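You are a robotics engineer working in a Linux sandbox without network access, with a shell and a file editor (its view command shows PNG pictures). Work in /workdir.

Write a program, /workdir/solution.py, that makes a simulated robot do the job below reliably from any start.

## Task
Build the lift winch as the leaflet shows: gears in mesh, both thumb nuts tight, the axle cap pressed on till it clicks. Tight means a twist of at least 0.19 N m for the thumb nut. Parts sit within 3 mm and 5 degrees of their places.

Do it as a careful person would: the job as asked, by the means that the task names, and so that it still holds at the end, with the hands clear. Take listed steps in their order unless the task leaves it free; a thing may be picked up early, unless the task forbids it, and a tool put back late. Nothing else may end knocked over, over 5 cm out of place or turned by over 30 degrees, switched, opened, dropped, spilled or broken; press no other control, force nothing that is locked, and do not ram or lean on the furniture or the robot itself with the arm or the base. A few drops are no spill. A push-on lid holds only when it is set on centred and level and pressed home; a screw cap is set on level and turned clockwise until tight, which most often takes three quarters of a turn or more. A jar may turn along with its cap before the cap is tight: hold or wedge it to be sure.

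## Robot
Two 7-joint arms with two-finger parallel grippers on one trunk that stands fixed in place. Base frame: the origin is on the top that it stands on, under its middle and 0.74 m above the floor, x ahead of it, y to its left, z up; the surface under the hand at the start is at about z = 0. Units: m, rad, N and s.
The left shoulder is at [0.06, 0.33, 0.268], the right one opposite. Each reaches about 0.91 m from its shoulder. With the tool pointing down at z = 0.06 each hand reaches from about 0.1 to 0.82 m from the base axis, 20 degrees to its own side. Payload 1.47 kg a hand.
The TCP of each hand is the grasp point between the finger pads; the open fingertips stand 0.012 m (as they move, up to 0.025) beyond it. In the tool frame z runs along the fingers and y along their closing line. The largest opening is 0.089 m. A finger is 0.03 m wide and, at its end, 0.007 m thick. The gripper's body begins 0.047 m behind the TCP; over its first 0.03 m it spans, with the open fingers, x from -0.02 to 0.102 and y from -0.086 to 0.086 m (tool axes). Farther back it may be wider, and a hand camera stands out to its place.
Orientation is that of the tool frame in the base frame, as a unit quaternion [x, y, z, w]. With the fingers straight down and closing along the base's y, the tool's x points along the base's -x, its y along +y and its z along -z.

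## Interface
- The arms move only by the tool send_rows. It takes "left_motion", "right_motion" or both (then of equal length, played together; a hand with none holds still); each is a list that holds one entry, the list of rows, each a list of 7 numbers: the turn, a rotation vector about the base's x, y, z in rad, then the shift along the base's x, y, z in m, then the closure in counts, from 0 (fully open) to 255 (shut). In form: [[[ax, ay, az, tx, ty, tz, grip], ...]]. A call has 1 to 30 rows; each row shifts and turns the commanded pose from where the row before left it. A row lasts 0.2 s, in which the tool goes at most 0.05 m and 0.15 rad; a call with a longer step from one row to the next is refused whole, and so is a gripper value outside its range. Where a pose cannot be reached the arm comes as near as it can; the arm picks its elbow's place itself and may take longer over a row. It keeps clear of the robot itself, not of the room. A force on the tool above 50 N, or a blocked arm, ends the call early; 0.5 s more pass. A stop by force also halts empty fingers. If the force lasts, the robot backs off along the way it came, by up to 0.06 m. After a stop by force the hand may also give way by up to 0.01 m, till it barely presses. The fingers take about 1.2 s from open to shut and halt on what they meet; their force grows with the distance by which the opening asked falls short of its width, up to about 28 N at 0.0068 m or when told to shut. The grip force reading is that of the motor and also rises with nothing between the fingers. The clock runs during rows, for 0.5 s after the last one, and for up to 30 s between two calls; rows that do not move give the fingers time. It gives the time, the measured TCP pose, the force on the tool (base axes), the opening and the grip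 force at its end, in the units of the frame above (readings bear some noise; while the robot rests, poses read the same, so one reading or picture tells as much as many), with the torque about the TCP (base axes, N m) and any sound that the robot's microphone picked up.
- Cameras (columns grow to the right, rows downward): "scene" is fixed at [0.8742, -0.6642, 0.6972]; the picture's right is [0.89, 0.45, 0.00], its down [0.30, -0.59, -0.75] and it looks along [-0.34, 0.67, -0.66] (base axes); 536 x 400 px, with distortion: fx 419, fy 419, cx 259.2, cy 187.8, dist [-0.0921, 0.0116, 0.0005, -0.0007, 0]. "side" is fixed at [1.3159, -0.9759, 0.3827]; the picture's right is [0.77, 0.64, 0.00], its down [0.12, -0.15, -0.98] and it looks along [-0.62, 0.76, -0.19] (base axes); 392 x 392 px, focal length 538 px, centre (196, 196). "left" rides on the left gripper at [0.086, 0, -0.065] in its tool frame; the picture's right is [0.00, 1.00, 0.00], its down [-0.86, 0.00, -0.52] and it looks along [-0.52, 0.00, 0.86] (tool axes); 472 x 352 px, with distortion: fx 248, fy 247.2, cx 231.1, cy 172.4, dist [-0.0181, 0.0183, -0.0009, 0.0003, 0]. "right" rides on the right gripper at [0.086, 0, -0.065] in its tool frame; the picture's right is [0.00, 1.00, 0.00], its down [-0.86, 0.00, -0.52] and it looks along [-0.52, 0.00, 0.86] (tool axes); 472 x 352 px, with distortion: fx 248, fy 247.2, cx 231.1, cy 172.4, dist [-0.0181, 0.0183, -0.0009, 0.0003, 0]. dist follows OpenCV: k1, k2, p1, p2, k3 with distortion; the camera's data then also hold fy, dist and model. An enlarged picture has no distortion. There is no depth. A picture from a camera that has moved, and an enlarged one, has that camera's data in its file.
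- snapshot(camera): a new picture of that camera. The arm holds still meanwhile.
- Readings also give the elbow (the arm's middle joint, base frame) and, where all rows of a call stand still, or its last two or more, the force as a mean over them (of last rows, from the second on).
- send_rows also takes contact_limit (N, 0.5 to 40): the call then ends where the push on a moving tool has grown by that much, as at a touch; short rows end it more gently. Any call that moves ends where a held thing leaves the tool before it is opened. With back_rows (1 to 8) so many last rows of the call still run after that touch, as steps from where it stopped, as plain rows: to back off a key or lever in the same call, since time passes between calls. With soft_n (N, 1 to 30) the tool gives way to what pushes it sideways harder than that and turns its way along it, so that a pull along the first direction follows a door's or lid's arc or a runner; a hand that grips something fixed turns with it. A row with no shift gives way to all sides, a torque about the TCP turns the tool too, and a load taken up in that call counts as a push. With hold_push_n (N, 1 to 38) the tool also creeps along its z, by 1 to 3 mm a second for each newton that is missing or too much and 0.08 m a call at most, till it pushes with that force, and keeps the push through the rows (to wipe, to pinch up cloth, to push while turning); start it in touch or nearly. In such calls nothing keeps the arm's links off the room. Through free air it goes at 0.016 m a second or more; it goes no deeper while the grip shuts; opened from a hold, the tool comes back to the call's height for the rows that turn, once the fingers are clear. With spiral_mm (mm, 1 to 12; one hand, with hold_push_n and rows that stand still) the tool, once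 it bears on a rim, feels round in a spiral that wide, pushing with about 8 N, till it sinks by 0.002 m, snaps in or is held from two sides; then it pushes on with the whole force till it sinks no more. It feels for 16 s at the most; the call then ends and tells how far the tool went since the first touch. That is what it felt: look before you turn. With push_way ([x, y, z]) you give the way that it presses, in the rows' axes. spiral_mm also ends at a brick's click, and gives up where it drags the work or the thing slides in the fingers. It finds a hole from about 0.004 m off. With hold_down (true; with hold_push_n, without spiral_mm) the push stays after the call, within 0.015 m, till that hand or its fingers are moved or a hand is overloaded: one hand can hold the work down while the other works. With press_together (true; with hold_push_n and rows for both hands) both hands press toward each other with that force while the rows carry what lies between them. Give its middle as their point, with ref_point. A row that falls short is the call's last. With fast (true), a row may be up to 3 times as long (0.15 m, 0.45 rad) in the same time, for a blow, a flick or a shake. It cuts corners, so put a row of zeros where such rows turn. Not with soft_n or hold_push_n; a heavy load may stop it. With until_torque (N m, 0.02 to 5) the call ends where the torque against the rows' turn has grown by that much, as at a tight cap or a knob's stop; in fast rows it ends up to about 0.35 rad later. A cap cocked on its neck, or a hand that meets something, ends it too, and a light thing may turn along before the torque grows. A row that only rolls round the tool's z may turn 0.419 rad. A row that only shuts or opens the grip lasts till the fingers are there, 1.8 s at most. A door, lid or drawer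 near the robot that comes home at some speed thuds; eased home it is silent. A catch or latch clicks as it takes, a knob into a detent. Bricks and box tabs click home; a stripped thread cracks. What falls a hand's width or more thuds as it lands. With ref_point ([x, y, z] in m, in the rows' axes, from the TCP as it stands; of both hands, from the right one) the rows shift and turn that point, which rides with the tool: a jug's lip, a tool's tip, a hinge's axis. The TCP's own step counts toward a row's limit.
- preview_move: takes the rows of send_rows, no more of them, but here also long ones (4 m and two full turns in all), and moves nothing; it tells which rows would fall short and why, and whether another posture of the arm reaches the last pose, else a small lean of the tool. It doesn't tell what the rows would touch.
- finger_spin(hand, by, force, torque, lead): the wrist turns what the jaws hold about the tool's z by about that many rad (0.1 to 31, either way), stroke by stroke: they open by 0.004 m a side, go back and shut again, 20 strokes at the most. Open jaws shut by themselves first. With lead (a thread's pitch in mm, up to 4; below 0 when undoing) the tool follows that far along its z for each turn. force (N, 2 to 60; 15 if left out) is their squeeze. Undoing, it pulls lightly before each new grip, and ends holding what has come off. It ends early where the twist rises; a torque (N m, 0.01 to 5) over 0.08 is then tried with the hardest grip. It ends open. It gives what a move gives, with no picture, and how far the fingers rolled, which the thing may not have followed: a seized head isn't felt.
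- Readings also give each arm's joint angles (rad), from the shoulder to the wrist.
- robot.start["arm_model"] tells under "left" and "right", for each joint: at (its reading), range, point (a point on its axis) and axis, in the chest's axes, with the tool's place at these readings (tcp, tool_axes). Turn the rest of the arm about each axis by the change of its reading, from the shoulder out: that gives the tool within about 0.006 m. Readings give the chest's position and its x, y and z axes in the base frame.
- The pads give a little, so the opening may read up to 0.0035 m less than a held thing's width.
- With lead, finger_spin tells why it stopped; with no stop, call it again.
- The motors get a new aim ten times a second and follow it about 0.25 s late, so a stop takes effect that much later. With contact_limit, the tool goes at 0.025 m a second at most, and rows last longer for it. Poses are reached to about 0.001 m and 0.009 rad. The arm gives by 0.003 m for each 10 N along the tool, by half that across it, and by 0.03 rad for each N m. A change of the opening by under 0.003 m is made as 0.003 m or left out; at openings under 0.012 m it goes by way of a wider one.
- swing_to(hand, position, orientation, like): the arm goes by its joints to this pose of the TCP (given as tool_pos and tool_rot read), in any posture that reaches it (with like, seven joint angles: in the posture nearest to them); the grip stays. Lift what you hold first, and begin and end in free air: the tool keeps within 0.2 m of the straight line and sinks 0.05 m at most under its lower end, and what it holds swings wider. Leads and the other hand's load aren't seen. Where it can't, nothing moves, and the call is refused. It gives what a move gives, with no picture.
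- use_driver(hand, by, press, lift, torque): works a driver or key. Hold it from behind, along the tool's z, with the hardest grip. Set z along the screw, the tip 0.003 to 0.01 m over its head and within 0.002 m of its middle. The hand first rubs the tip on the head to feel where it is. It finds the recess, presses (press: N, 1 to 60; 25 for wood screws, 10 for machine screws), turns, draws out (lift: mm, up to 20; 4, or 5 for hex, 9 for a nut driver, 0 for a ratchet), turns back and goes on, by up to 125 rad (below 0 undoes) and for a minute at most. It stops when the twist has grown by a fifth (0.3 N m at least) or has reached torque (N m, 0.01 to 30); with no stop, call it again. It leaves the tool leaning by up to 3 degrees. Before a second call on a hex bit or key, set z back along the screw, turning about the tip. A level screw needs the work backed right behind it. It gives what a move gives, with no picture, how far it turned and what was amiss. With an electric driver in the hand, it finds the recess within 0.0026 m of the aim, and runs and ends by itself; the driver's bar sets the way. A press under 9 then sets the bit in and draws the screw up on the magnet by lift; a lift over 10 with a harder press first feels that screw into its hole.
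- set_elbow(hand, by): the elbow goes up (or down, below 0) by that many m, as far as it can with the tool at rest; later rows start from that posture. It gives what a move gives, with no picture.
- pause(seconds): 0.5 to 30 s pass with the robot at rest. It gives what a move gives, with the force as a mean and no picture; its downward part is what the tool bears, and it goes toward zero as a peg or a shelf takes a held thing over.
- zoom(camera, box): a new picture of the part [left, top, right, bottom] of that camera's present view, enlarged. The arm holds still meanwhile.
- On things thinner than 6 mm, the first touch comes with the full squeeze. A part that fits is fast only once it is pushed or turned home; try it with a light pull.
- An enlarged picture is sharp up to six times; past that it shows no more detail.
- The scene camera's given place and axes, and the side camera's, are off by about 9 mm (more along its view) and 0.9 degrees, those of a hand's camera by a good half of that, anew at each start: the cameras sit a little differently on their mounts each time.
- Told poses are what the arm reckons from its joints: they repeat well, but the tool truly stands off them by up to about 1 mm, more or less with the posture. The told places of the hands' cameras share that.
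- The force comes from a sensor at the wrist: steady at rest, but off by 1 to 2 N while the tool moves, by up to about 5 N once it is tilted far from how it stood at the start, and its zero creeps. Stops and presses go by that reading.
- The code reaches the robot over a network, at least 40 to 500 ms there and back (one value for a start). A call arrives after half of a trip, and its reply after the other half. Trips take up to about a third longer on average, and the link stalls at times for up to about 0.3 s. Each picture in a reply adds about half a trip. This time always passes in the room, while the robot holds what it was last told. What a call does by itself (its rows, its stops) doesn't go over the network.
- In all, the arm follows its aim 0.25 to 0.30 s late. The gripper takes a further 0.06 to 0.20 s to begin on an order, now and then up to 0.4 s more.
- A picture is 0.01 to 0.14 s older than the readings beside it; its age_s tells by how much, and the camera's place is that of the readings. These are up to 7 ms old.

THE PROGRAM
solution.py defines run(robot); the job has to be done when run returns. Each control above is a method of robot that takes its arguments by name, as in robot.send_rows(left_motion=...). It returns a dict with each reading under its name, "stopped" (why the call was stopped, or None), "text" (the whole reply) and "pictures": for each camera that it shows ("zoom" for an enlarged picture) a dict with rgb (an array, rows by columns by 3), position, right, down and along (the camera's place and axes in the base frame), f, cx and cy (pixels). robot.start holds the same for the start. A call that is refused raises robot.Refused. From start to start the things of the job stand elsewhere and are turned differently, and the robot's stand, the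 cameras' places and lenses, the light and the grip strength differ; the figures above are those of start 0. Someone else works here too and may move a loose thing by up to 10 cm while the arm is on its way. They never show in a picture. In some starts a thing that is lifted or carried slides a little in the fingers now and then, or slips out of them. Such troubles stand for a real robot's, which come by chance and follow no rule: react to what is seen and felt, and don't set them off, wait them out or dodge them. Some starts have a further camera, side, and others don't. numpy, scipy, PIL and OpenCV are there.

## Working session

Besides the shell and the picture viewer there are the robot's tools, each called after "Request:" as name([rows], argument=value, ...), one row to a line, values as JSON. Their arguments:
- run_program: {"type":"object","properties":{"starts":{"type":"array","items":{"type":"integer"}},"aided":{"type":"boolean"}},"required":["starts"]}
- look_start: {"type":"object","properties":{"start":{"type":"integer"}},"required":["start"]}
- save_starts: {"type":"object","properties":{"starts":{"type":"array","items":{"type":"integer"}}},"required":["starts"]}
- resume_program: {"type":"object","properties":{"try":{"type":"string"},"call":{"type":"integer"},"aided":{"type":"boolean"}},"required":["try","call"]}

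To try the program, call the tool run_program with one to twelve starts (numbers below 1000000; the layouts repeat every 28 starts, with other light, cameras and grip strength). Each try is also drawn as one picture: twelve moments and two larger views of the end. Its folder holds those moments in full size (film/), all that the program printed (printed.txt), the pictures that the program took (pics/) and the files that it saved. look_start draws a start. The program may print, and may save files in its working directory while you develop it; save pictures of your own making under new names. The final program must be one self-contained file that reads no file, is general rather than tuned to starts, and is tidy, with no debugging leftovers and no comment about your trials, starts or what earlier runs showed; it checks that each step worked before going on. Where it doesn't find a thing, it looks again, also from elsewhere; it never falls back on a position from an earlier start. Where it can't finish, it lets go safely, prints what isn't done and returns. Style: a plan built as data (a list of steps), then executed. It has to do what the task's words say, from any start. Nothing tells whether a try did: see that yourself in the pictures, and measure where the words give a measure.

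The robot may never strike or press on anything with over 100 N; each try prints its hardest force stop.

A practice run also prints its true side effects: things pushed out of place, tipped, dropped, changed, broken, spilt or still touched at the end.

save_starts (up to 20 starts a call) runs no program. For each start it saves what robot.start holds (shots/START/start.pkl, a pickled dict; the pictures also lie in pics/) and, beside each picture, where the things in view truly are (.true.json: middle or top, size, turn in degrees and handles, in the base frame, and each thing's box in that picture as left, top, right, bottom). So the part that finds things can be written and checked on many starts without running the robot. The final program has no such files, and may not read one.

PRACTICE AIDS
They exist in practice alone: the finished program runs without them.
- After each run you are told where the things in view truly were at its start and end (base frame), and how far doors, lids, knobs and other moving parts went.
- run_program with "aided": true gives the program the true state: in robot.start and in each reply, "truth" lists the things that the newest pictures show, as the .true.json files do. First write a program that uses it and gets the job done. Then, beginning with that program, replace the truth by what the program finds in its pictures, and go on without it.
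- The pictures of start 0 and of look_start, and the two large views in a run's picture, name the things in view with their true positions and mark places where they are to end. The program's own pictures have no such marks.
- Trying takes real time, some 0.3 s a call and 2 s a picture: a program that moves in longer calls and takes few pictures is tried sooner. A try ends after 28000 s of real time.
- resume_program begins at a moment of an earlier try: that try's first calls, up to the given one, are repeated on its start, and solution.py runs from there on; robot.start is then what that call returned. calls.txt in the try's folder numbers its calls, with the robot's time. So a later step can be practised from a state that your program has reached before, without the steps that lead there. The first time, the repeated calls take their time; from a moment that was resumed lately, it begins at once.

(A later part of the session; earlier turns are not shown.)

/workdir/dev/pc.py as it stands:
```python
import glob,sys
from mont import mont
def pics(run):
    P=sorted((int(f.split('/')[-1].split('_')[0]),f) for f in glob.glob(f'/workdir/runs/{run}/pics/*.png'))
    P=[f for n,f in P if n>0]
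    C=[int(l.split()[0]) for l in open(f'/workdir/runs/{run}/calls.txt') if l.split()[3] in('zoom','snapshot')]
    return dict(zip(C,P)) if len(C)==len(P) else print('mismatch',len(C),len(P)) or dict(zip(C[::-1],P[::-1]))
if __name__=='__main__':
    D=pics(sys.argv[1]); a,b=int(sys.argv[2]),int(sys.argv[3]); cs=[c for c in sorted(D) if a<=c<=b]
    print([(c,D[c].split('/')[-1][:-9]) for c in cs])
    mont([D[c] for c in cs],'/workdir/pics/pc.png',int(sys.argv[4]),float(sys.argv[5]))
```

Request:
run_program(starts=[19,20,21,22,23])

```text
start 19: the program ran to its end; ended at 1398 s after 735 calls; force stops 0; side effects: none; picture: runs/039_start19/film.png
truly, at the start (base frame, m): winch base middle [0.469, -0.199, 0.061], turned -109.0 degrees; double gear middle [0.421, -0.366, 0.023], turned 116.0 degrees; drive pinion middle [0.492, -0.355, 0.049], turned -4.0 degrees; brass collar middle [0.662, -0.321, 0.018], turned -51.0 degrees; drum gear middle [0.578, -0.413, 0.021], turned 24.0 degrees; string drum middle [0.55, -0.514, 0.021], turned -149.0 degrees; white spacer middle [0.585, 0.149, 0.026], turned 111.0 degrees; black pillar middle [0.429, -0.025, 0.038], turned -137.0 degrees; black pillar middle [0.387, 0.151, 0.038], turned 136.0 degrees; top plate middle [0.6, -0.17, 0.025], turned 90.0 degrees; winch crank middle [0.689, -0.447, 0.025], turned 130.0 degrees; thumb nut middle [0.696, -0.053, 0.006], turned -86.0 degrees; thumb nut middle [0.587, 0.091, 0.018], turned 82.0 degrees; axle cap middle [0.506, 0.035, 0.019], turned 16.0 degrees; winch leaflet middle [0.234, -0.284, 0.133], turned 87.0 degrees; winch project board middle [0.525, -0.17, 0.011], turned 90.0 degrees
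truly, at the end (base frame, m): winch base middle [0.469, -0.199, 0.061], turned -109.0 degrees; double gear middle [0.469, -0.199, 0.037], turned -23.0 degrees; drive pinion middle [0.481, -0.165, 0.063], turned -17.0 degrees; brass collar middle [0.458, -0.234, 0.032], turned -112.0 degrees; drum gear middle [0.458, -0.234, 0.047], turned -73.0 degrees; string drum middle [0.458, -0.234, 0.062], turned 13.0 degrees; white spacer middle [0.469, -0.199, 0.062], turned -7.0 degrees; black pillar middle [0.497, -0.119, 0.051], turned 121.0 degrees; black pillar middle [0.443, -0.28, 0.051], turned 75.0 degrees; top plate middle [0.47, -0.199, 0.081], turned -109.0 degrees; winch crank middle [0.469, -0.161, 0.104], turned 163.0 degrees; thumb nut middle [0.496, -0.119, 0.09], turned -89.0 degrees; thumb nut middle [0.442, -0.28, 0.09], turned 163.0 degrees; axle cap middle [0.481, -0.165, 0.107], turned -52.0 degrees; winch leaflet middle [0.234, -0.284, 0.133], turned 87.0 degrees; orange t-shirt middle [0.18, -0.644, 0.039], its own corners (two of the hem, then the upper outer ends) [[0.185, -0.563, 0.006], [0.203, -0.639, 0.005], [0.082, -0.66, 0.005], [0.253, -0.583, 0.007]], the middle of its top edge [0.128, -0.736, 0.006], 17% lying open
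fit: thumb nut (back stud): the thumb nut is no longer under the hand
fit: thumb nut (back stud): the thumb nut is not where it was seen
fit: winch crank (yellow): the winch crank is not where it was seen
The winch is built.

start 20: the program ran to its end; ended at 1300 s after 579 calls; force stops 0; side effects: none; picture: runs/039_start20/film.png
truly, at the start (base frame, m): winch base middle [0.448, -0.127, 0.061], turned -43.0 degrees; double gear middle [0.436, -0.29, 0.023], turned -114.0 degrees; drive pinion middle [0.658, -0.274, 0.049], turned 159.0 degrees; brass collar middle [0.353, -0.359, 0.006], turned 64.0 degrees; drum gear middle [0.635, -0.344, 0.021], turned -51.0 degrees; string drum middle [0.542, -0.332, 0.026], turned -180.0 degrees; white spacer middle [0.477, 0.287, 0.014], turned -47.0 degrees; black pillar middle [0.381, 0.094, 0.038], turned 163.0 degrees; black pillar middle [0.37, 0.284, 0.026], turned -148.0 degrees; top plate middle [0.6, -0.07, 0.025], turned 90.0 degrees; winch crank middle [0.361, -0.286, 0.024], turned -53.0 degrees; thumb nut middle [0.497, 0.068, 0.018], turned -179.0 degrees; thumb nut middle [0.599, 0.167, 0.018], turned 115.0 degrees; axle cap middle [0.693, -0.116, 0.007], turned -157.0 degrees; winch leaflet middle [0.209, -0.073, 0.133], turned 94.0 degrees; winch project board middle [0.525, -0.07, 0.011], turned 90.0 degrees
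truly, at the end (base frame, m): winch base middle [0.448, -0.127, 0.061], turned -43.0 degrees; double gear middle [0.448, -0.127, 0.037], turned 81.0 degrees; drive pinion middle [0.421, -0.102, 0.063], turned -134.0 degrees; drum gear middle [0.475, -0.152, 0.047], turned 31.0 degrees; string drum middle [0.475, -0.152, 0.062], turned -59.0 degrees; white spacer middle [0.449, -0.127, 0.062], turned -104.0 degrees; black pillar middle [0.386, -0.07, 0.051], turned -166.0 degrees; black pillar middle [0.51, -0.185, 0.051], turned -156.0 degrees; top plate middle [0.448, -0.127, 0.081], turned -43.0 degrees; winch crank middle [0.413, -0.111, 0.104], turned -134.0 degrees; thumb nut middle [0.386, -0.069, 0.09], turned 134.0 degrees; thumb nut middle [0.51, -0.185, 0.09], turned 115.0 degrees; axle cap middle [0.421, -0.102, 0.107], turned -87.0 degrees; orange t-shirt middle [0.18, -0.544, 0.039], its own corners (two of the hem, then the upper outer ends) [[0.185, -0.463, 0.006], [0.203, -0.539, 0.005], [0.082, -0.56, 0.005], [0.253, -0.483, 0.007]], the middle of its top edge [0.128, -0.636, 0.006], 17% lying open; wash tub middle [0.17, -0.535, 0.043], turned 90.0 degrees
fit: thumb nut (back stud): the thumb nut is no longer under the hand
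fit: thumb nut (back stud): the thumb nut is not where it was seen
The winch is built.

start 21: the program ran to its end; ended at 1120 s after 531 calls; force stops 0; side effects: none; picture: runs/039_start21/film.png
truly, at the start (base frame, m): winch base middle [0.458, -0.104, 0.061], turned 165.0 degrees; double gear middle [0.448, 0.026, 0.023], turned -3.0 degrees; drive pinion middle [0.38, -0.225, 0.049], turned -75.0 degrees; brass collar middle [0.491, -0.314, 0.018], turned 54.0 degrees; drum gear middle [0.639, -0.314, 0.021], turned 55.0 degrees; string drum middle [0.5, -0.393, 0.026], turned 64.0 degrees; white spacer middle [0.478, 0.218, 0.026], turned 36.0 degrees; black pillar middle [0.424, 0.131, 0.038], turned 24.0 degrees; black pillar middle [0.663, 0.181, 0.038], turned -113.0 degrees; top plate middle [0.6, -0.07, 0.025], turned 90.0 degrees; winch crank middle [0.572, -0.254, 0.029], turned 114.0 degrees; thumb nut middle [0.669, 0.081, 0.018], turned -158.0 degrees; thumb nut middle [0.407, 0.184, 0.018], turned 59.0 degrees; axle cap middle [0.689, 0.025, 0.007], turned 65.0 degrees; winch leaflet middle [0.213, 0.04, 0.133], turned 90.0 degrees; winch project board middle [0.525, -0.07, 0.011], turned 90.0 degrees
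truly, at the end (base frame, m): winch base middle [0.458, -0.104, 0.061], turned 165.0 degrees; double gear middle [0.458, -0.104, 0.037], turned -42.0 degrees; drive pinion middle [0.494, -0.113, 0.063], turned 74.0 degrees; brass collar middle [0.423, -0.094, 0.032], turned 142.0 degrees; drum gear middle [0.423, -0.094, 0.047], turned -140.0 degrees; string drum middle [0.423, -0.093, 0.062], turned -140.0 degrees; white spacer middle [0.458, -0.104, 0.062], turned -4.0 degrees; black pillar middle [0.54, -0.126, 0.051], turned -171.0 degrees; black pillar middle [0.377, -0.081, 0.051], turned -81.0 degrees; top plate middle [0.458, -0.104, 0.081], turned 165.0 degrees; winch crank middle [0.497, -0.101, 0.104], turned 74.0 degrees; thumb nut middle [0.54, -0.126, 0.09], turned -6.0 degrees; thumb nut middle [0.376, -0.081, 0.09], turned -103.0 degrees; axle cap middle [0.493, -0.113, 0.107], turned -125.0 degrees; orange t-shirt middle [0.18, -0.544, 0.039], its own corners (two of the hem, then the upper outer ends) [[0.185, -0.463, 0.006], [0.203, -0.539, 0.005], [0.082, -0.56, 0.005], [0.253, -0.483, 0.007]], the middle of its top edge [0.128, -0.636, 0.006], 17% lying open; wash tub middle [0.17, -0.535, 0.043], turned 90.0 degrees
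The winch is built.

start 22: the program ran to its end; ended at 1325 s after 629 calls; force stops 0; side effects: none; picture: runs/039_start22/film.png
truly, at the start (base frame, m): winch base middle [0.463, -0.022, 0.061], turned 173.0 degrees; double gear middle [0.424, -0.226, 0.023], turned 145.0 degrees; drive pinion middle [0.666, -0.177, 0.049], turned 60.0 degrees; brass collar middle [0.644, -0.274, 0.018], turned 93.0 degrees; drum gear middle [0.344, -0.33, 0.009], turned -5.0 degrees; string drum middle [0.525, -0.427, 0.014], turned 38.0 degrees; white spacer middle [0.388, 0.208, 0.026], turned -178.0 degrees; black pillar middle [0.358, 0.122, 0.026], turned -1.0 degrees; black pillar middle [0.403, 0.17, 0.038], turned 63.0 degrees; top plate middle [0.6, -0.07, 0.025], turned 90.0 degrees; winch crank middle [0.655, -0.098, 0.029], turned 48.0 degrees; thumb nut middle [0.586, 0.123, 0.018], turned 27.0 degrees; thumb nut middle [0.482, 0.35, 0.006], turned 138.0 degrees; axle cap middle [0.642, 0.108, 0.019], turned 23.0 degrees; winch leaflet middle [0.214, -0.043, 0.133], turned 85.0 degrees; winch project board middle [0.525, -0.07, 0.011], turned 90.0 degrees
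truly, at the end (base frame, m): winch base middle [0.463, -0.022, 0.061], turned 173.0 degrees; double gear middle [0.463, -0.021, 0.037], turned 19.0 degrees; drive pinion middle [0.499, -0.027, 0.063], turned 174.0 degrees; brass collar middle [0.427, -0.018, 0.032], turned 60.0 degrees; drum gear middle [0.427, -0.017, 0.047], turned -168.0 degrees; string drum middle [0.427, -0.018, 0.062], turned -81.0 degrees; white spacer middle [0.463, -0.022, 0.062], turned -88.0 degrees; black pillar middle [0.548, -0.033, 0.051], turned -61.0 degrees; black pillar middle [0.379, -0.011, 0.051], turned -49.0 degrees; top plate middle [0.463, -0.022, 0.081], turned 173.0 degrees; winch crank middle [0.501, -0.015, 0.104], turned 84.0 degrees; thumb nut middle [0.547, -0.032, 0.09], turned -146.0 degrees; thumb nut middle [0.379, -0.011, 0.09], turned 28.0 degrees; axle cap middle [0.499, -0.026, 0.107], turned -38.0 degrees; orange t-shirt middle [0.18, -0.544, 0.039], its own corners (two of the hem, then the upper outer ends) [[0.185, -0.463, 0.006], [0.203, -0.539, 0.005], [0.082, -0.56, 0.005], [0.253, -0.483, 0.007]], the middle of its top edge [0.128, -0.636, 0.006], 17% lying open; wash tub middle [0.17, -0.535, 0.043], turned 90.0 degrees
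fit: string drum (red): the string drum slipped out of the fingers
fit: axle cap (yellow): the axle cap has slid too far in the fingers
The winch is built.

start 23: the program ran to its end; ended at 1477 s after 841 calls; force stops 0; side effects: none; picture: runs/039_start23/film.png
truly, at the start (base frame, m): winch base middle [0.465, -0.07, 0.061], turned 90.0 degrees; double gear middle [0.434, -0.304, 0.023], turned -111.0 degrees; drive pinion middle [0.339, -0.042, 0.016], turned -88.0 degrees; brass collar middle [0.351, -0.172, 0.006], turned -149.0 degrees; drum gear middle [0.558, -0.264, 0.021], turned -48.0 degrees; string drum middle [0.561, -0.371, 0.026], turned 170.0 degrees; white spacer middle [0.459, 0.283, 0.014], turned -53.0 degrees; black pillar middle [0.481, 0.069, 0.038], turned 17.0 degrees; black pillar middle [0.383, 0.295, 0.026], turned -19.0 degrees; top plate middle [0.6, -0.07, 0.025], turned 90.0 degrees; winch crank middle [0.341, -0.331, 0.01], turned 96.0 degrees; thumb nut middle [0.688, 0.125, 0.012], turned -91.0 degrees; thumb nut middle [0.498, 0.177, 0.018], turned -136.0 degrees; axle cap middle [0.688, -0.124, 0.007], turned -13.0 degrees; winch leaflet middle [0.209, -0.014, 0.133], turned 90.0 degrees; winch project board middle [0.525, -0.07, 0.011], turned 90.0 degrees
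truly, at the end (base frame, m): winch base middle [0.465, -0.07, 0.061], turned 90.0 degrees; double gear middle [0.465, -0.07, 0.037], turned 64.0 degrees; drive pinion middle [0.465, -0.106, 0.063], turned -2.0 degrees; brass collar middle [0.466, -0.033, 0.032], turned -157.0 degrees; drum gear middle [0.465, -0.033, 0.047], turned -139.0 degrees; string drum middle [0.465, -0.033, 0.062], turned 135.0 degrees; white spacer middle [0.465, -0.07, 0.062], turned 28.0 degrees; black pillar middle [0.465, -0.155, 0.051], turned -81.0 degrees; black pillar middle [0.465, 0.015, 0.051], turned -55.0 degrees; top plate middle [0.466, -0.07, 0.081], turned 90.0 degrees; winch crank middle [0.477, -0.107, 0.104], turned -2.0 degrees; thumb nut middle [0.465, 0.015, 0.09], turned -107.0 degrees; thumb nut middle [0.465, -0.155, 0.09], turned 100.0 degrees; axle cap middle [0.465, -0.106, 0.107], turned 138.0 degrees; orange t-shirt middle [0.18, -0.544, 0.039], its own corners (two of the hem, then the upper outer ends) [[0.185, -0.463, 0.006], [0.203, -0.539, 0.005], [0.082, -0.56, 0.005], [0.253, -0.483, 0.007]], the middle of its top edge [0.128, -0.636, 0.006], 17% lying open; wash tub middle [0.17, -0.535, 0.043], turned 90.0 degrees
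fit: drive pinion (yellow): the drive pinion slipped out of the fingers
fit: black pillar (back stud): the black pillar slipped out of the fingers
fit: thumb nut (back stud): the thumb nut slipped out of the fingers
fit: winch crank (yellow): the winch crank does not find its pin
The winch is built.
```

View /workdir/runs/039_start20/film.png

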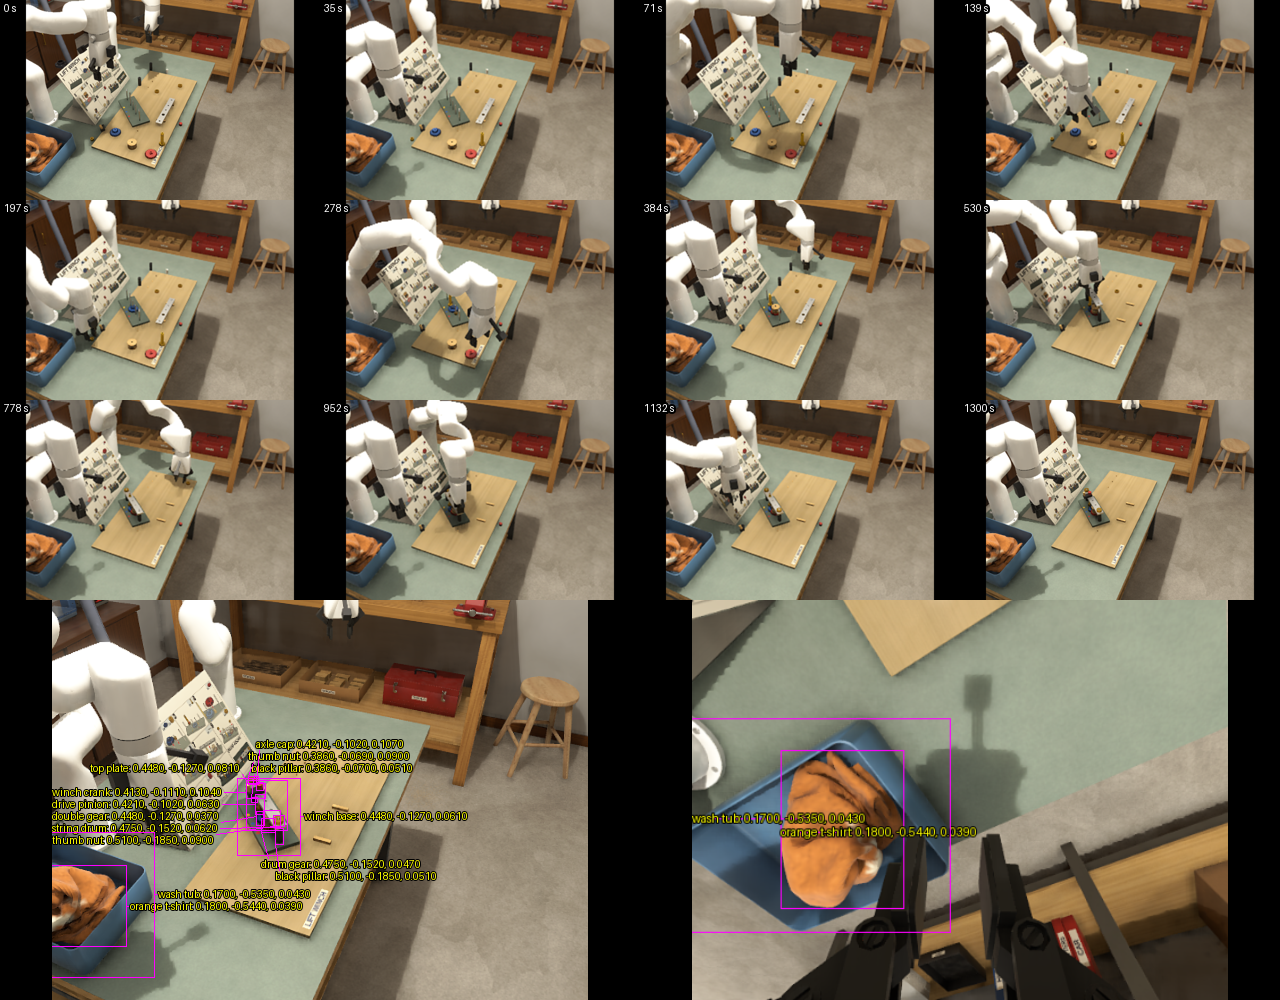

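```bash
cd /workdir && ls runs/039_start20 && ls runs/039_start20/film && cat dev/pc2.py && grep -c . runs/039_start20/calls.txt && head -5 runs/039_start20/calls.txt | cut -c1-250
```

```text
calls.txt
film
film.png
pics
printed.txt
solution.py
00_0s.png
01_35s.png
02_71s.png
03_139s.png
04_197s.png
05_278s.png
06_384s.png
07_530s.png
08_778s.png
09_952s.png
10_1132s.png
11_1300s.png
from pc import *
import json
run=sys.argv[1]; D=pics(run); a,b=int(sys.argv[2]),int(sys.argv[3])
cs=[c for c in sorted(D) if a<=c<=b]
runs=[]
for c in cs:
    if runs and runs[-1][-1]==c-1: runs[-1].append(c)
    else: runs.append([c])
cs=[c for r in runs if len(r)<5 for c in r]
print([(c,D[c].split('/')[-1][:-9]) for c in cs])
mont([D[c] for c in cs],'/workdir/pics/'+(sys.argv[6] if len(sys.argv)>6 else 'pc')+'.png',int(sys.argv[4]),float(sys.argv[5]))
579
1 0.2 s snapshot
2 0.7 s snapshot
3 4.3 s send_rows
4 4.7 s snapshot
5 5.1 s snapshot
```

```bash
cd /workdir/dev && export OMP_NUM_THREADS=1 OPENBLAS_NUM_THREADS=1 && grep -n "finger_spin" ../runs/039_start20/calls.txt | head -20; python pc2.py 039_start20 555 579 4 0.6
```

```text
356:356 634.8 s finger_spin
358:358 686.0 s finger_spin
360:360 736.8 s finger_spin
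362:362 751.0 s finger_spin
465:465 951.8 s finger_spin
467:467 1004.7 s finger_spin
469:469 1056.8 s finger_spin
471:471 1073.6 s finger_spin
[(556, '611'), (557, '612'), (564, '619'), (565, '620'), (569, '624'), (577, '632'), (578, '633')]
```

View /workdir/pics/pc.png

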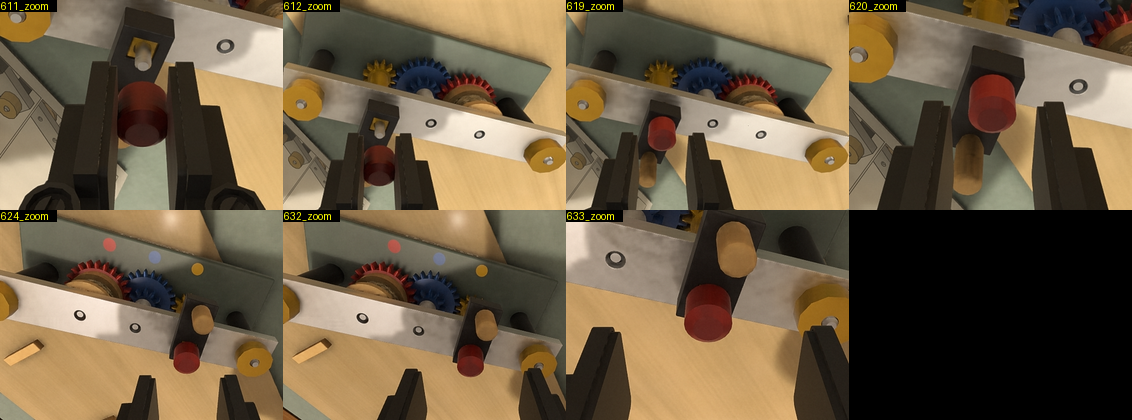

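```bash
cd /workdir/dev && export OMP_NUM_THREADS=1 OPENBLAS_NUM_THREADS=1 && awk '$2>190 && $2<260' ../runs/039_start20/calls.txt | awk '{printf "%s:%s:%s ", $1,$2,$4}'; echo; python pc2.py 039_start20 135 185 5 0.5
```

```text
115:194.3:send_rows 116:194.6:zoom 117:196.7:send_rows 118:197.8:send_rows 119:199.5:send_rows 120:201.3:send_rows 121:203.2:send_rows 122:206.2:swing_to 123:209.2:swing_to 124:211.3:send_rows 125:211.6:zoom 126:212.1:zoom 127:213.7:send_rows 128:214.8:send_rows 129:216.2:send_rows 130:219.4:send_rows 131:221.2:send_rows 132:222.9:send_rows 133:223.2:zoom 134:223.8:zoom 135:226.2:swing_to 136:226.6:zoom 137:229.6:swing_to 138:229.9:zoom 139:232.7:send_rows 140:235.2:swing_to 141:237.7:swing_to 142:239.4:send_rows 143:239.7:zoom 144:242.9:send_rows 145:244.1:send_rows 146:245.5:send_rows 147:247.4:send_rows 148:249.1:send_rows 149:251.8:swing_to 150:252.9:send_rows 151:253.2:zoom 152:253.8:zoom 153:255.3:send_rows 154:257.2:send_rows 155:258.7:send_rows 
[(136, '161'), (138, '163'), (143, '169'), (151, '178'), (152, '179'), (159, '187'), (160, '188'), (162, '190'), (164, '192'), (168, '197'), (176, '206'), (177, '207'), (184, '215'), (185, '216')]
```

View /workdir/pics/pc.png

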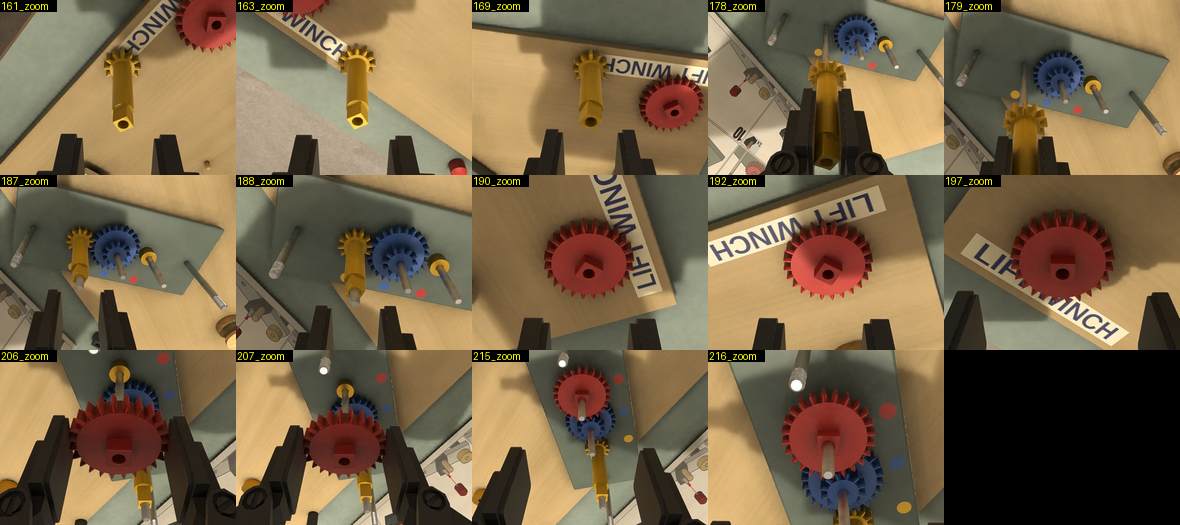

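View /workdir/runs/039_start23/film.png

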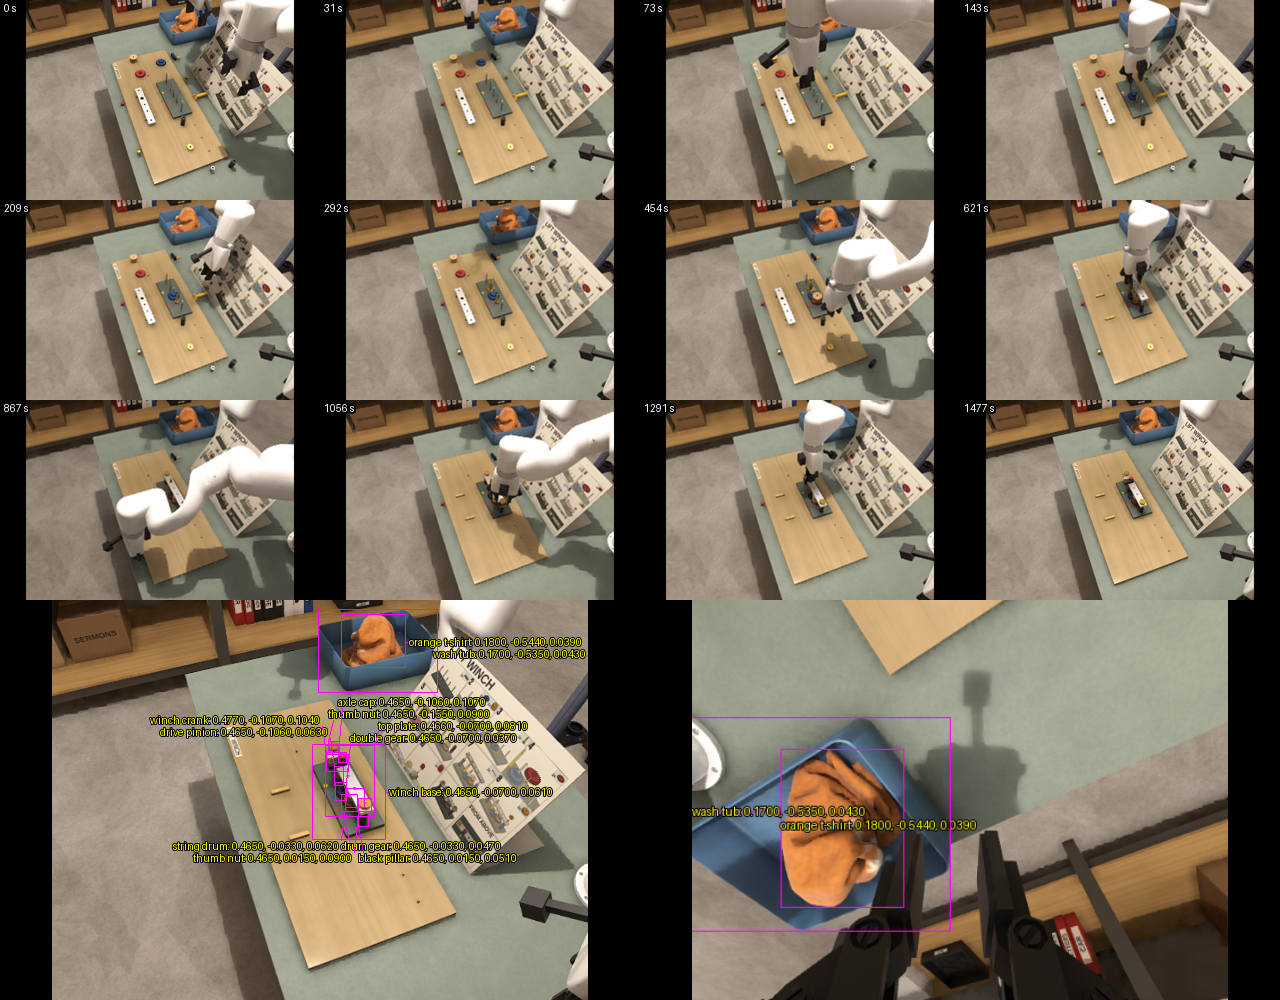

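```bash
cd /workdir/dev && export OMP_NUM_THREADS=1 OPENBLAS_NUM_THREADS=1 && grep -n "finger_spin" ../runs/039_start23/calls.txt | tail -1; awk '$2>1170' ../runs/039_start23/calls.txt | awk '{printf "%s:%d:%s ", $1,$2,substr($4,1,2)}' | cut -c1-2500; echo; python pc2.py 039_start23 640 800 6 0.45
```

```text
655:655 1170.8 s finger_spin
655:1170:fi 656:1171:se 657:1172:se 658:1172:zo 659:1173:zo 660:1175:sw 661:1177:sw 662:1177:zo 663:1180:sw 664:1182:sw 665:1182:zo 666:1184:sw 667:1184:zo 668:1188:sw 669:1191:sw 670:1191:zo 671:1195:sw 672:1195:zo 673:1226:se 674:1229:sw 675:1231:sw 676:1235:se 677:1236:zo 678:1238:se 679:1239:se 680:1240:se 681:1242:se 682:1244:se 683:1244:zo 684:1248:sw 685:1251:sw 686:1257:se 687:1258:se 688:1260:se 689:1263:sw 690:1263:zo 691:1265:sw 692:1265:zo 693:1268:se 694:1270:sw 695:1273:sw 696:1276:se 697:1276:zo 698:1279:se 699:1279:se 700:1281:se 701:1282:se 702:1284:se 703:1285:sw 704:1286:se 705:1286:zo 706:1286:zo 707:1288:se 708:1289:se 709:1290:se 710:1291:se 711:1292:se 712:1293:se 713:1294:se 714:1295:se 715:1296:se 716:1297:se 717:1298:se 718:1299:se 719:1300:se 720:1301:se 721:1302:se 722:1303:se 723:1303:se 724:1305:se 725:1305:se 726:1306:se 727:1308:se 728:1308:se 729:1309:se 730:1310:se 731:1311:se 732:1312:se 733:1313:se 734:1314:se 735:1315:se 736:1316:se 737:1317:se 738:1318:se 739:1319:se 740:1320:se 741:1321:se 742:1323:se 743:1323:se 744:1324:se 745:1326:se 746:1326:se 747:1327:se 748:1328:se 749:1329:se 750:1331:se 751:1331:zo 752:1335:sw 753:1338:sw 754:1344:se 755:1345:se 756:1346:se 757:1349:sw 758:1349:zo 759:1352:sw 760:1355:sw 761:1356:zo 762:1357:sw 763:1357:zo 764:1360:sw 765:1360:zo 766:1362:se 767:1365:sw 768:1368:sw 769:1371:se 770:1371:zo 771:1373:se 772:1374:se 773:1375:se 774:1377:se 775:1378:se 776:1382:sw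 777:1385:sw 778:1385:se 779:1386:zo 780:1386:zo 781:1387:se 782:1388:se 783:1389:se 784:1390:se 785:1392:se 786:1393:se 787:1393:zo 788:1393:zo 789:1396:se 790:1398:sw 791:1402:sw 792:1402:zo 793:1405:se 794:1406:se 795:1409:se 796:1410:se 797:1411:se 798:1412:zo 799:1412:zo 800:1415:sw 801:1418:sw 802:1418:zo 803:1421:sw 804:1421:zo 805:1424:se 806:1426:sw 807:1428:sw 808:1433:se 809:1433:zo 810:1435:se 811:1436:se 812:1437:se 813:1439:se 814:1440:se 815:1444:sw 816:1445:sw 817:1446:se 818:1446:zo 819:1446:zo 820:1447:se 821:1448:se 822:1449:se 823:1450:se 824:1451:se 825:1452:se 826:1452:zo 827:1453:zo 828:1454:se 829:1457:sw 830:1459:sw 831:1459:zo 832:1462:se 833:1464:se 834:1467:se 835:1471:se 836:1472:se 837:1473:se 838:1474:se 839:1474:zo 840:1475:zo 841:1477:sw 

[(641, '691'), (642, '692'), (645, '695'), (646, '696'), (658, '710'), (659, '711'), (662, '714'), (665, '717'), (667, '719'), (670, '722'), (672, '724'), (677, '730'), (683, '736'), (690, '743'), (692, '745'), (697, '750'), (705, '758'), (706, '759'), (751, '805'), (758, '812'), (761, '815'), (763, '817'), (765, '820'), (770, '825'), (779, '834'), (780, '835'), (787, '842'), (788, '843'), (792, '847'), (798, '853'), (799, '854')]
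```

View /workdir/pics/pc.png

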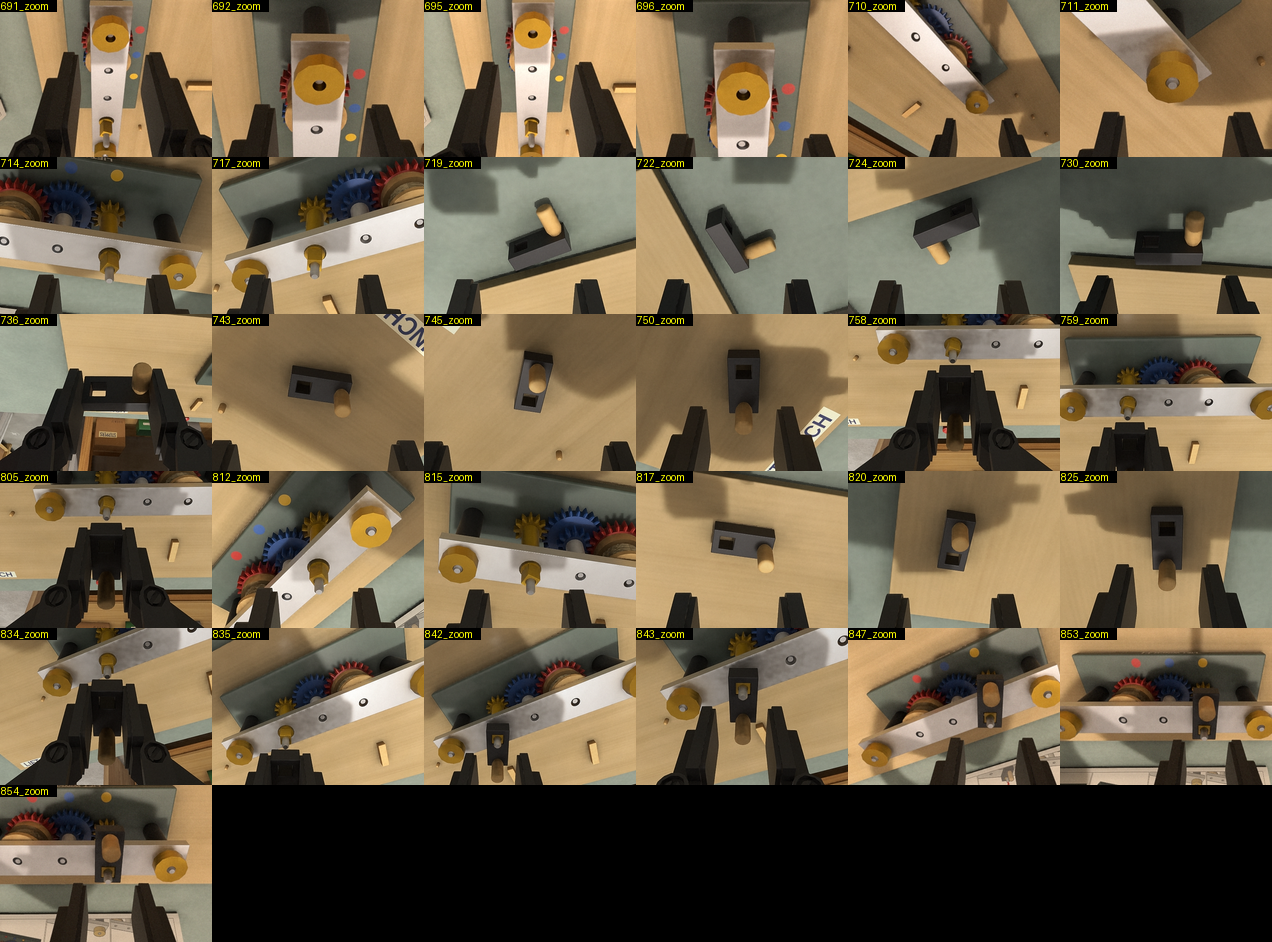

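Request:
run_program(starts=[24,25,26,27,118])

```text
start 24: the program ran to its end; ended at 669 s after 446 calls; force stops 0; side effects: none; picture: runs/040_start24/film.png
truly, at the start (base frame, m): winch base middle [0.469, -0.067, 0.061], turned 90.0 degrees; double gear middle [0.386, -0.148, 0.023], turned 179.0 degrees; drive pinion middle [0.388, -0.265, 0.049], turned 6.0 degrees; brass collar middle [0.677, -0.292, 0.018], turned -42.0 degrees; drum gear middle [0.381, -0.337, 0.021], turned 160.0 degrees; string drum middle [0.522, -0.408, 0.022], turned 118.0 degrees; white spacer middle [0.474, 0.211, 0.026], turned -16.0 degrees; black pillar middle [0.418, 0.08, 0.038], turned 140.0 degrees; black pillar middle [0.511, 0.146, 0.038], turned 88.0 degrees; top plate middle [0.604, -0.067, 0.025], turned 90.0 degrees; winch crank middle [0.447, -0.253, 0.029], turned 72.0 degrees; thumb nut middle [0.673, 0.112, 0.018], turned -52.0 degrees; thumb nut middle [0.342, 0.224, 0.006], turned 125.0 degrees; axle cap middle [0.504, 0.067, 0.019], turned -50.0 degrees; winch leaflet middle [0.213, -0.051, 0.133], turned 83.0 degrees; winch project board middle [0.529, -0.067, 0.011], turned 90.0 degrees
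truly, at the end (base frame, m): winch base middle [0.469, -0.067, 0.061], turned 90.0 degrees; double gear middle [0.47, -0.067, 0.037], turned 3.0 degrees; drive pinion middle [0.469, -0.103, 0.063], turned 109.0 degrees; brass collar middle [0.47, -0.03, 0.032], turned -158.0 degrees; drum gear middle [0.47, -0.03, 0.047], turned -61.0 degrees; string drum middle [0.469, -0.03, 0.062], turned -67.0 degrees; white spacer middle [0.469, -0.067, 0.062], turned 73.0 degrees; black pillar middle [0.47, -0.152, 0.052], turned -53.0 degrees; black pillar middle [0.469, 0.018, 0.052], turned 0.0 degrees; top plate middle [0.469, -0.06, 0.109], turned 90.0 degrees; winch crank middle [0.447, -0.253, 0.029], turned 72.0 degrees; thumb nut middle [0.673, 0.112, 0.018], turned -52.0 degrees; thumb nut middle [0.342, 0.224, 0.006], turned 125.0 degrees; axle cap middle [0.504, 0.067, 0.019], turned -50.0 degrees; orange t-shirt middle [0.18, -0.544, 0.039], its own corners (two of the hem, then the upper outer ends) [[0.185, -0.463, 0.006], [0.203, -0.539, 0.005], [0.082, -0.56, 0.005], [0.253, -0.483, 0.007]], the middle of its top edge [0.128, -0.636, 0.006], 17% lying open; wash tub middle [0.17, -0.535, 0.043], turned 90.0 degrees
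fit: drum gear (red): the drum gear slipped out of the fingers
fit: top plate (front stud, yellow, blue, red, back stud): the top plate does not find its pin
fit: top plate (front stud, yellow, blue, red, back stud): there is no place to set the top plate down
fit: top plate (front stud, yellow, blue, red, back stud): there is no place to set the top plate down
fit: top plate (front stud, yellow, blue, red, back stud): there is no place to set the top plate down
fit: top plate (front stud, yellow, blue, red, back stud): there is no place to set the top plate down
fit: top plate (front stud, yellow, blue, red, back stud): there is no place to set the top plate down
fit: top plate (front stud, yellow, blue, red, back stud): there is no place to set the top plate down
fit: top plate (front stud, yellow, blue, red, back stud): there is no place to set the top plate down
fit: top plate (front stud, yellow, blue, red, back stud): there is no place to set the top plate down
fit: top plate (front stud, yellow, blue, red, back stud): there is no place to set the top plate down
withdrawing: there is no place to set the top plate down
withdrawing: there is no place to set the top plate down
Not done: fit: top plate (front stud, yellow, blue, red, back stud); fit: thumb nut (front stud); tighten: thumb nut (front stud); fit: thumb nut (back stud); tighten: thumb nut (back stud); fit: winch crank (yellow); point: winch crank (yellow); fit: axle cap (yellow); press: axle cap (yellow)

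start 25: the program ran to its end; ended at 349 s after 234 calls; force stops 0; side effects: none; picture: runs/040_start25/film.png
truly, at the start (base frame, m): winch base middle [0.453, -0.149, 0.061], turned 100.0 degrees; double gear middle [0.564, -0.411, 0.023], turned -126.0 degrees; drive pinion middle [0.67, -0.085, 0.049], turned -157.0 degrees; brass collar middle [0.668, -0.209, 0.018], turned 151.0 degrees; drum gear middle [0.36, -0.447, 0.015], turned -48.0 degrees; string drum middle [0.552, -0.524, 0.014], turned -80.0 degrees; white spacer middle [0.355, 0.057, 0.007], turned -28.0 degrees; black pillar middle [0.464, -0.003, 0.038], turned 167.0 degrees; black pillar middle [0.466, 0.052, 0.038], turned -176.0 degrees; top plate middle [0.602, -0.169, 0.025], turned 92.0 degrees; winch crank middle [0.674, -0.394, 0.029], turned 140.0 degrees; thumb nut middle [0.587, -0.016, 0.018], turned 133.0 degrees; thumb nut middle [0.399, 0.163, 0.012], turned 20.0 degrees; axle cap middle [0.666, 0.04, 0.019], turned 139.0 degrees; winch leaflet middle [0.232, -0.161, 0.133], turned 94.0 degrees; winch project board middle [0.527, -0.171, 0.011], turned 92.0 degrees
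truly, at the end (base frame, m): winch base middle [0.453, -0.149, 0.061], turned 100.0 degrees; double gear middle [0.453, -0.149, 0.037], turned -38.0 degrees; drive pinion middle [0.46, -0.185, 0.063], turned -76.0 degrees; brass collar middle [0.446, -0.114, 0.032], turned 22.0 degrees; drum gear middle [0.447, -0.114, 0.047], turned 21.0 degrees; string drum middle [0.447, -0.114, 0.062], turned 112.0 degrees; white spacer middle [0.355, 0.057, 0.007], turned -28.0 degrees; black pillar middle [0.464, -0.003, 0.038], turned 167.0 degrees; black pillar middle [0.466, 0.052, 0.038], turned -176.0 degrees; top plate middle [0.602, -0.169, 0.025], turned 92.0 degrees; winch crank middle [0.674, -0.394, 0.029], turned 140.0 degrees; thumb nut middle [0.587, -0.016, 0.018], turned 133.0 degrees; thumb nut middle [0.4, 0.163, 0.012], turned 18.0 degrees; axle cap middle [0.666, 0.04, 0.019], turned 139.0 degrees; orange t-shirt middle [0.18, -0.644, 0.039], its own corners (two of the hem, then the upper outer ends) [[0.185, -0.563, 0.006], [0.203, -0.639, 0.005], [0.082, -0.66, 0.005], [0.253, -0.583, 0.007]], the middle of its top edge [0.128, -0.736, 0.006], 17% lying open; wash tub middle [0.17, -0.635, 0.043], turned 90.0 degrees
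fit: white spacer (blue): the hands cannot get at the white spacer
Not done: fit: white spacer (blue); fit: black pillar (front stud); fit: black pillar (back stud); fit: top plate (front stud, yellow, blue, red, back stud); fit: thumb nut (front stud); tighten: thumb nut (front stud); fit: thumb nut (back stud); tighten: thumb nut (back stud); fit: winch crank (yellow); point: winch crank (yellow); fit: axle cap (yellow); press: axle cap (yellow)

start 26: the program ran to its end; ended at 1235 s after 576 calls; force stops 0; side effects: none; picture: runs/040_start26/film.png
truly, at the start (base frame, m): winch base middle [0.459, -0.02, 0.061], turned -128.0 degrees; double gear middle [0.469, -0.251, 0.023], turned 92.0 degrees; drive pinion middle [0.336, -0.187, 0.026], turned -110.0 degrees; brass collar middle [0.674, -0.087, 0.018], turned -76.0 degrees; drum gear middle [0.606, -0.233, 0.021], turned -3.0 degrees; string drum middle [0.503, -0.396, 0.026], turned -58.0 degrees; white spacer middle [0.61, 0.158, 0.026], turned -63.0 degrees; black pillar middle [0.441, 0.134, 0.038], turned 169.0 degrees; black pillar middle [0.48, 0.19, 0.038], turned 151.0 degrees; top plate middle [0.6, -0.07, 0.025], turned 90.0 degrees; winch crank middle [0.661, -0.037, 0.029], turned 54.0 degrees; thumb nut middle [0.689, 0.084, 0.006], turned 132.0 degrees; thumb nut middle [0.562, 0.15, 0.018], turned -75.0 degrees; axle cap middle [0.584, 0.075, 0.019], turned 93.0 degrees; winch leaflet middle [0.222, -0.107, 0.133], turned 89.0 degrees; winch project board middle [0.525, -0.07, 0.011], turned 90.0 degrees
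truly, at the end (base frame, m): winch base middle [0.459, -0.02, 0.061], turned -128.0 degrees; double gear middle [0.459, -0.02, 0.037], turned -98.0 degrees; drive pinion middle [0.481, 0.009, 0.063], turned -127.0 degrees; brass collar middle [0.436, -0.048, 0.032], turned 0.0 degrees; drum gear middle [0.436, -0.048, 0.047], turned -56.0 degrees; string drum middle [0.437, -0.048, 0.062], turned 119.0 degrees; white spacer middle [0.459, -0.02, 0.062], turned 112.0 degrees; black pillar middle [0.511, 0.047, 0.051], turned -90.0 degrees; black pillar middle [0.406, -0.087, 0.051], turned -164.0 degrees; top plate middle [0.459, -0.019, 0.081], turned -128.0 degrees; winch crank middle [0.472, 0.017, 0.104], turned 143.0 degrees; thumb nut middle [0.406, -0.087, 0.09], turned -113.0 degrees; thumb nut middle [0.511, 0.047, 0.09], turned -92.0 degrees; axle cap middle [0.481, 0.009, 0.107], turned 9.0 degrees; orange t-shirt middle [0.18, -0.544, 0.039], its own corners (two of the hem, then the upper outer ends) [[0.185, -0.463, 0.006], [0.203, -0.539, 0.005], [0.082, -0.56, 0.005], [0.253, -0.483, 0.007]], the middle of its top edge [0.128, -0.636, 0.006], 17% lying open; wash tub middle [0.17, -0.535, 0.043], turned 90.0 degrees
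fit: double gear (blue): the double gear is no longer under the hand
fit: double gear (blue): the double gear is not where it was seen
The winch is built.

start 27: the program ran to its end; ended at 1218 s after 587 calls; force stops 0; side effects: none; picture: runs/040_start27/film.png
truly, at the start (base frame, m): winch base middle [0.405, -0.133, 0.061], turned 91.0 degrees; double gear middle [0.463, -0.369, 0.023], turned -67.0 degrees; drive pinion middle [0.362, -0.279, 0.049], turned 12.0 degrees; brass collar middle [0.502, -0.251, 0.018], turned 99.0 degrees; drum gear middle [0.324, -0.385, 0.021], turned -64.0 degrees; string drum middle [0.493, -0.453, 0.026], turned -131.0 degrees; white spacer middle [0.378, 0.245, 0.014], turned -81.0 degrees; black pillar middle [0.319, 0.005, 0.038], turned -6.0 degrees; black pillar middle [0.511, 0.103, 0.038], turned 158.0 degrees; top plate middle [0.54, -0.13, 0.025], turned 91.0 degrees; winch crank middle [0.586, -0.303, 0.029], turned 87.0 degrees; thumb nut middle [0.645, -0.186, 0.006], turned -93.0 degrees; thumb nut middle [0.379, 0.125, 0.018], turned -78.0 degrees; axle cap middle [0.565, -0.001, 0.019], turned 125.0 degrees; winch project board middle [0.465, -0.132, 0.011], turned 91.0 degrees; winch leaflet middle [0.191, -0.036, 0.133], turned 91.0 degrees
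truly, at the end (base frame, m): winch base middle [0.405, -0.133, 0.061], turned 91.0 degrees; double gear middle [0.405, -0.133, 0.037], turned -150.0 degrees; drive pinion middle [0.406, -0.17, 0.063], turned 91.0 degrees; brass collar middle [0.404, -0.096, 0.032], turned -110.0 degrees; drum gear middle [0.404, -0.096, 0.047], turned 48.0 degrees; string drum middle [0.405, -0.096, 0.062], turned -43.0 degrees; white spacer middle [0.405, -0.133, 0.062], turned -134.0 degrees; black pillar middle [0.406, -0.218, 0.051], turned -151.0 degrees; black pillar middle [0.403, -0.048, 0.051], turned 29.0 degrees; top plate middle [0.405, -0.133, 0.081], turned 92.0 degrees; winch crank middle [0.418, -0.17, 0.104], turned 1.0 degrees; thumb nut middle [0.407, -0.218, 0.09], turned -177.0 degrees; thumb nut middle [0.403, -0.048, 0.09], turned 13.0 degrees; axle cap middle [0.406, -0.17, 0.107], turned 145.0 degrees; orange t-shirt middle [0.13, -0.594, 0.039], its own corners (two of the hem, then the upper outer ends) [[0.135, -0.513, 0.006], [0.153, -0.589, 0.005], [0.032, -0.61, 0.005], [0.203, -0.533, 0.007]], the middle of its top edge [0.078, -0.686, 0.006], 17% lying open; wash tub middle [0.12, -0.585, 0.043], turned 90.0 degrees
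fit: top plate (front stud, yellow, blue, red, back stud): the top plate slipped out of the fingers
The winch is built.

start 118: the program ran to its end; ended at 1225 s after 633 calls; force stops 0; side effects: none; picture: runs/040_start118/film.png
truly, at the start (base frame, m): winch base middle [0.428, -0.079, 0.061], turned -93.0 degrees; double gear middle [0.546, -0.227, 0.024], turned -104.0 degrees; drive pinion middle [0.327, -0.288, 0.031], turned -83.0 degrees; brass collar middle [0.637, -0.208, 0.018], turned 1.0 degrees; drum gear middle [0.406, -0.376, 0.021], turned -30.0 degrees; string drum middle [0.522, -0.371, 0.026], turned 69.0 degrees; white spacer middle [0.352, 0.267, 0.014], turned 36.0 degrees; black pillar middle [0.34, 0.075, 0.008], turned 93.0 degrees; black pillar middle [0.578, 0.147, 0.038], turned 144.0 degrees; top plate middle [0.6, -0.07, 0.025], turned 90.0 degrees; winch crank middle [0.667, -0.305, 0.029], turned 47.0 degrees; thumb nut middle [0.561, 0.1, 0.018], turned -134.0 degrees; thumb nut middle [0.641, 0.147, 0.018], turned 21.0 degrees; axle cap middle [0.689, 0.059, 0.007], turned -168.0 degrees; winch leaflet middle [0.215, -0.088, 0.133], turned 92.0 degrees; winch project board middle [0.525, -0.07, 0.011], turned 90.0 degrees
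truly, at the end (base frame, m): winch base middle [0.428, -0.079, 0.061], turned -93.0 degrees; double gear middle [0.428, -0.079, 0.037], turned -8.0 degrees; drive pinion middle [0.43, -0.042, 0.063], turned 0.0 degrees; brass collar middle [0.427, -0.115, 0.032], turned -130.0 degrees; drum gear middle [0.426, -0.116, 0.047], turned 78.0 degrees; string drum middle [0.427, -0.116, 0.062], turned 166.0 degrees; white spacer middle [0.428, -0.079, 0.062], turned 81.0 degrees; black pillar middle [0.433, 0.006, 0.051], turned 169.0 degrees; black pillar middle [0.423, -0.164, 0.051], turned -117.0 degrees; top plate middle [0.429, -0.078, 0.081], turned -93.0 degrees; winch crank middle [0.418, -0.042, 0.104], turned 180.0 degrees; thumb nut middle [0.433, 0.006, 0.09], turned 96.0 degrees; thumb nut middle [0.424, -0.164, 0.09], turned -122.0 degrees; axle cap middle [0.43, -0.042, 0.107], turned 10.0 degrees; orange t-shirt middle [0.18, -0.544, 0.039], its own corners (two of the hem, then the upper outer ends) [[0.185, -0.463, 0.006], [0.203, -0.539, 0.005], [0.082, -0.56, 0.005], [0.253, -0.483, 0.007]], the middle of its top edge [0.128, -0.636, 0.006], 17% lying open; wash tub middle [0.17, -0.535, 0.043], turned 90.0 degrees
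fit: double gear (blue): the double gear has slid too far in the fingers
fit: winch crank (yellow): the winch crank slipped out of the fingers
The winch is built.
```

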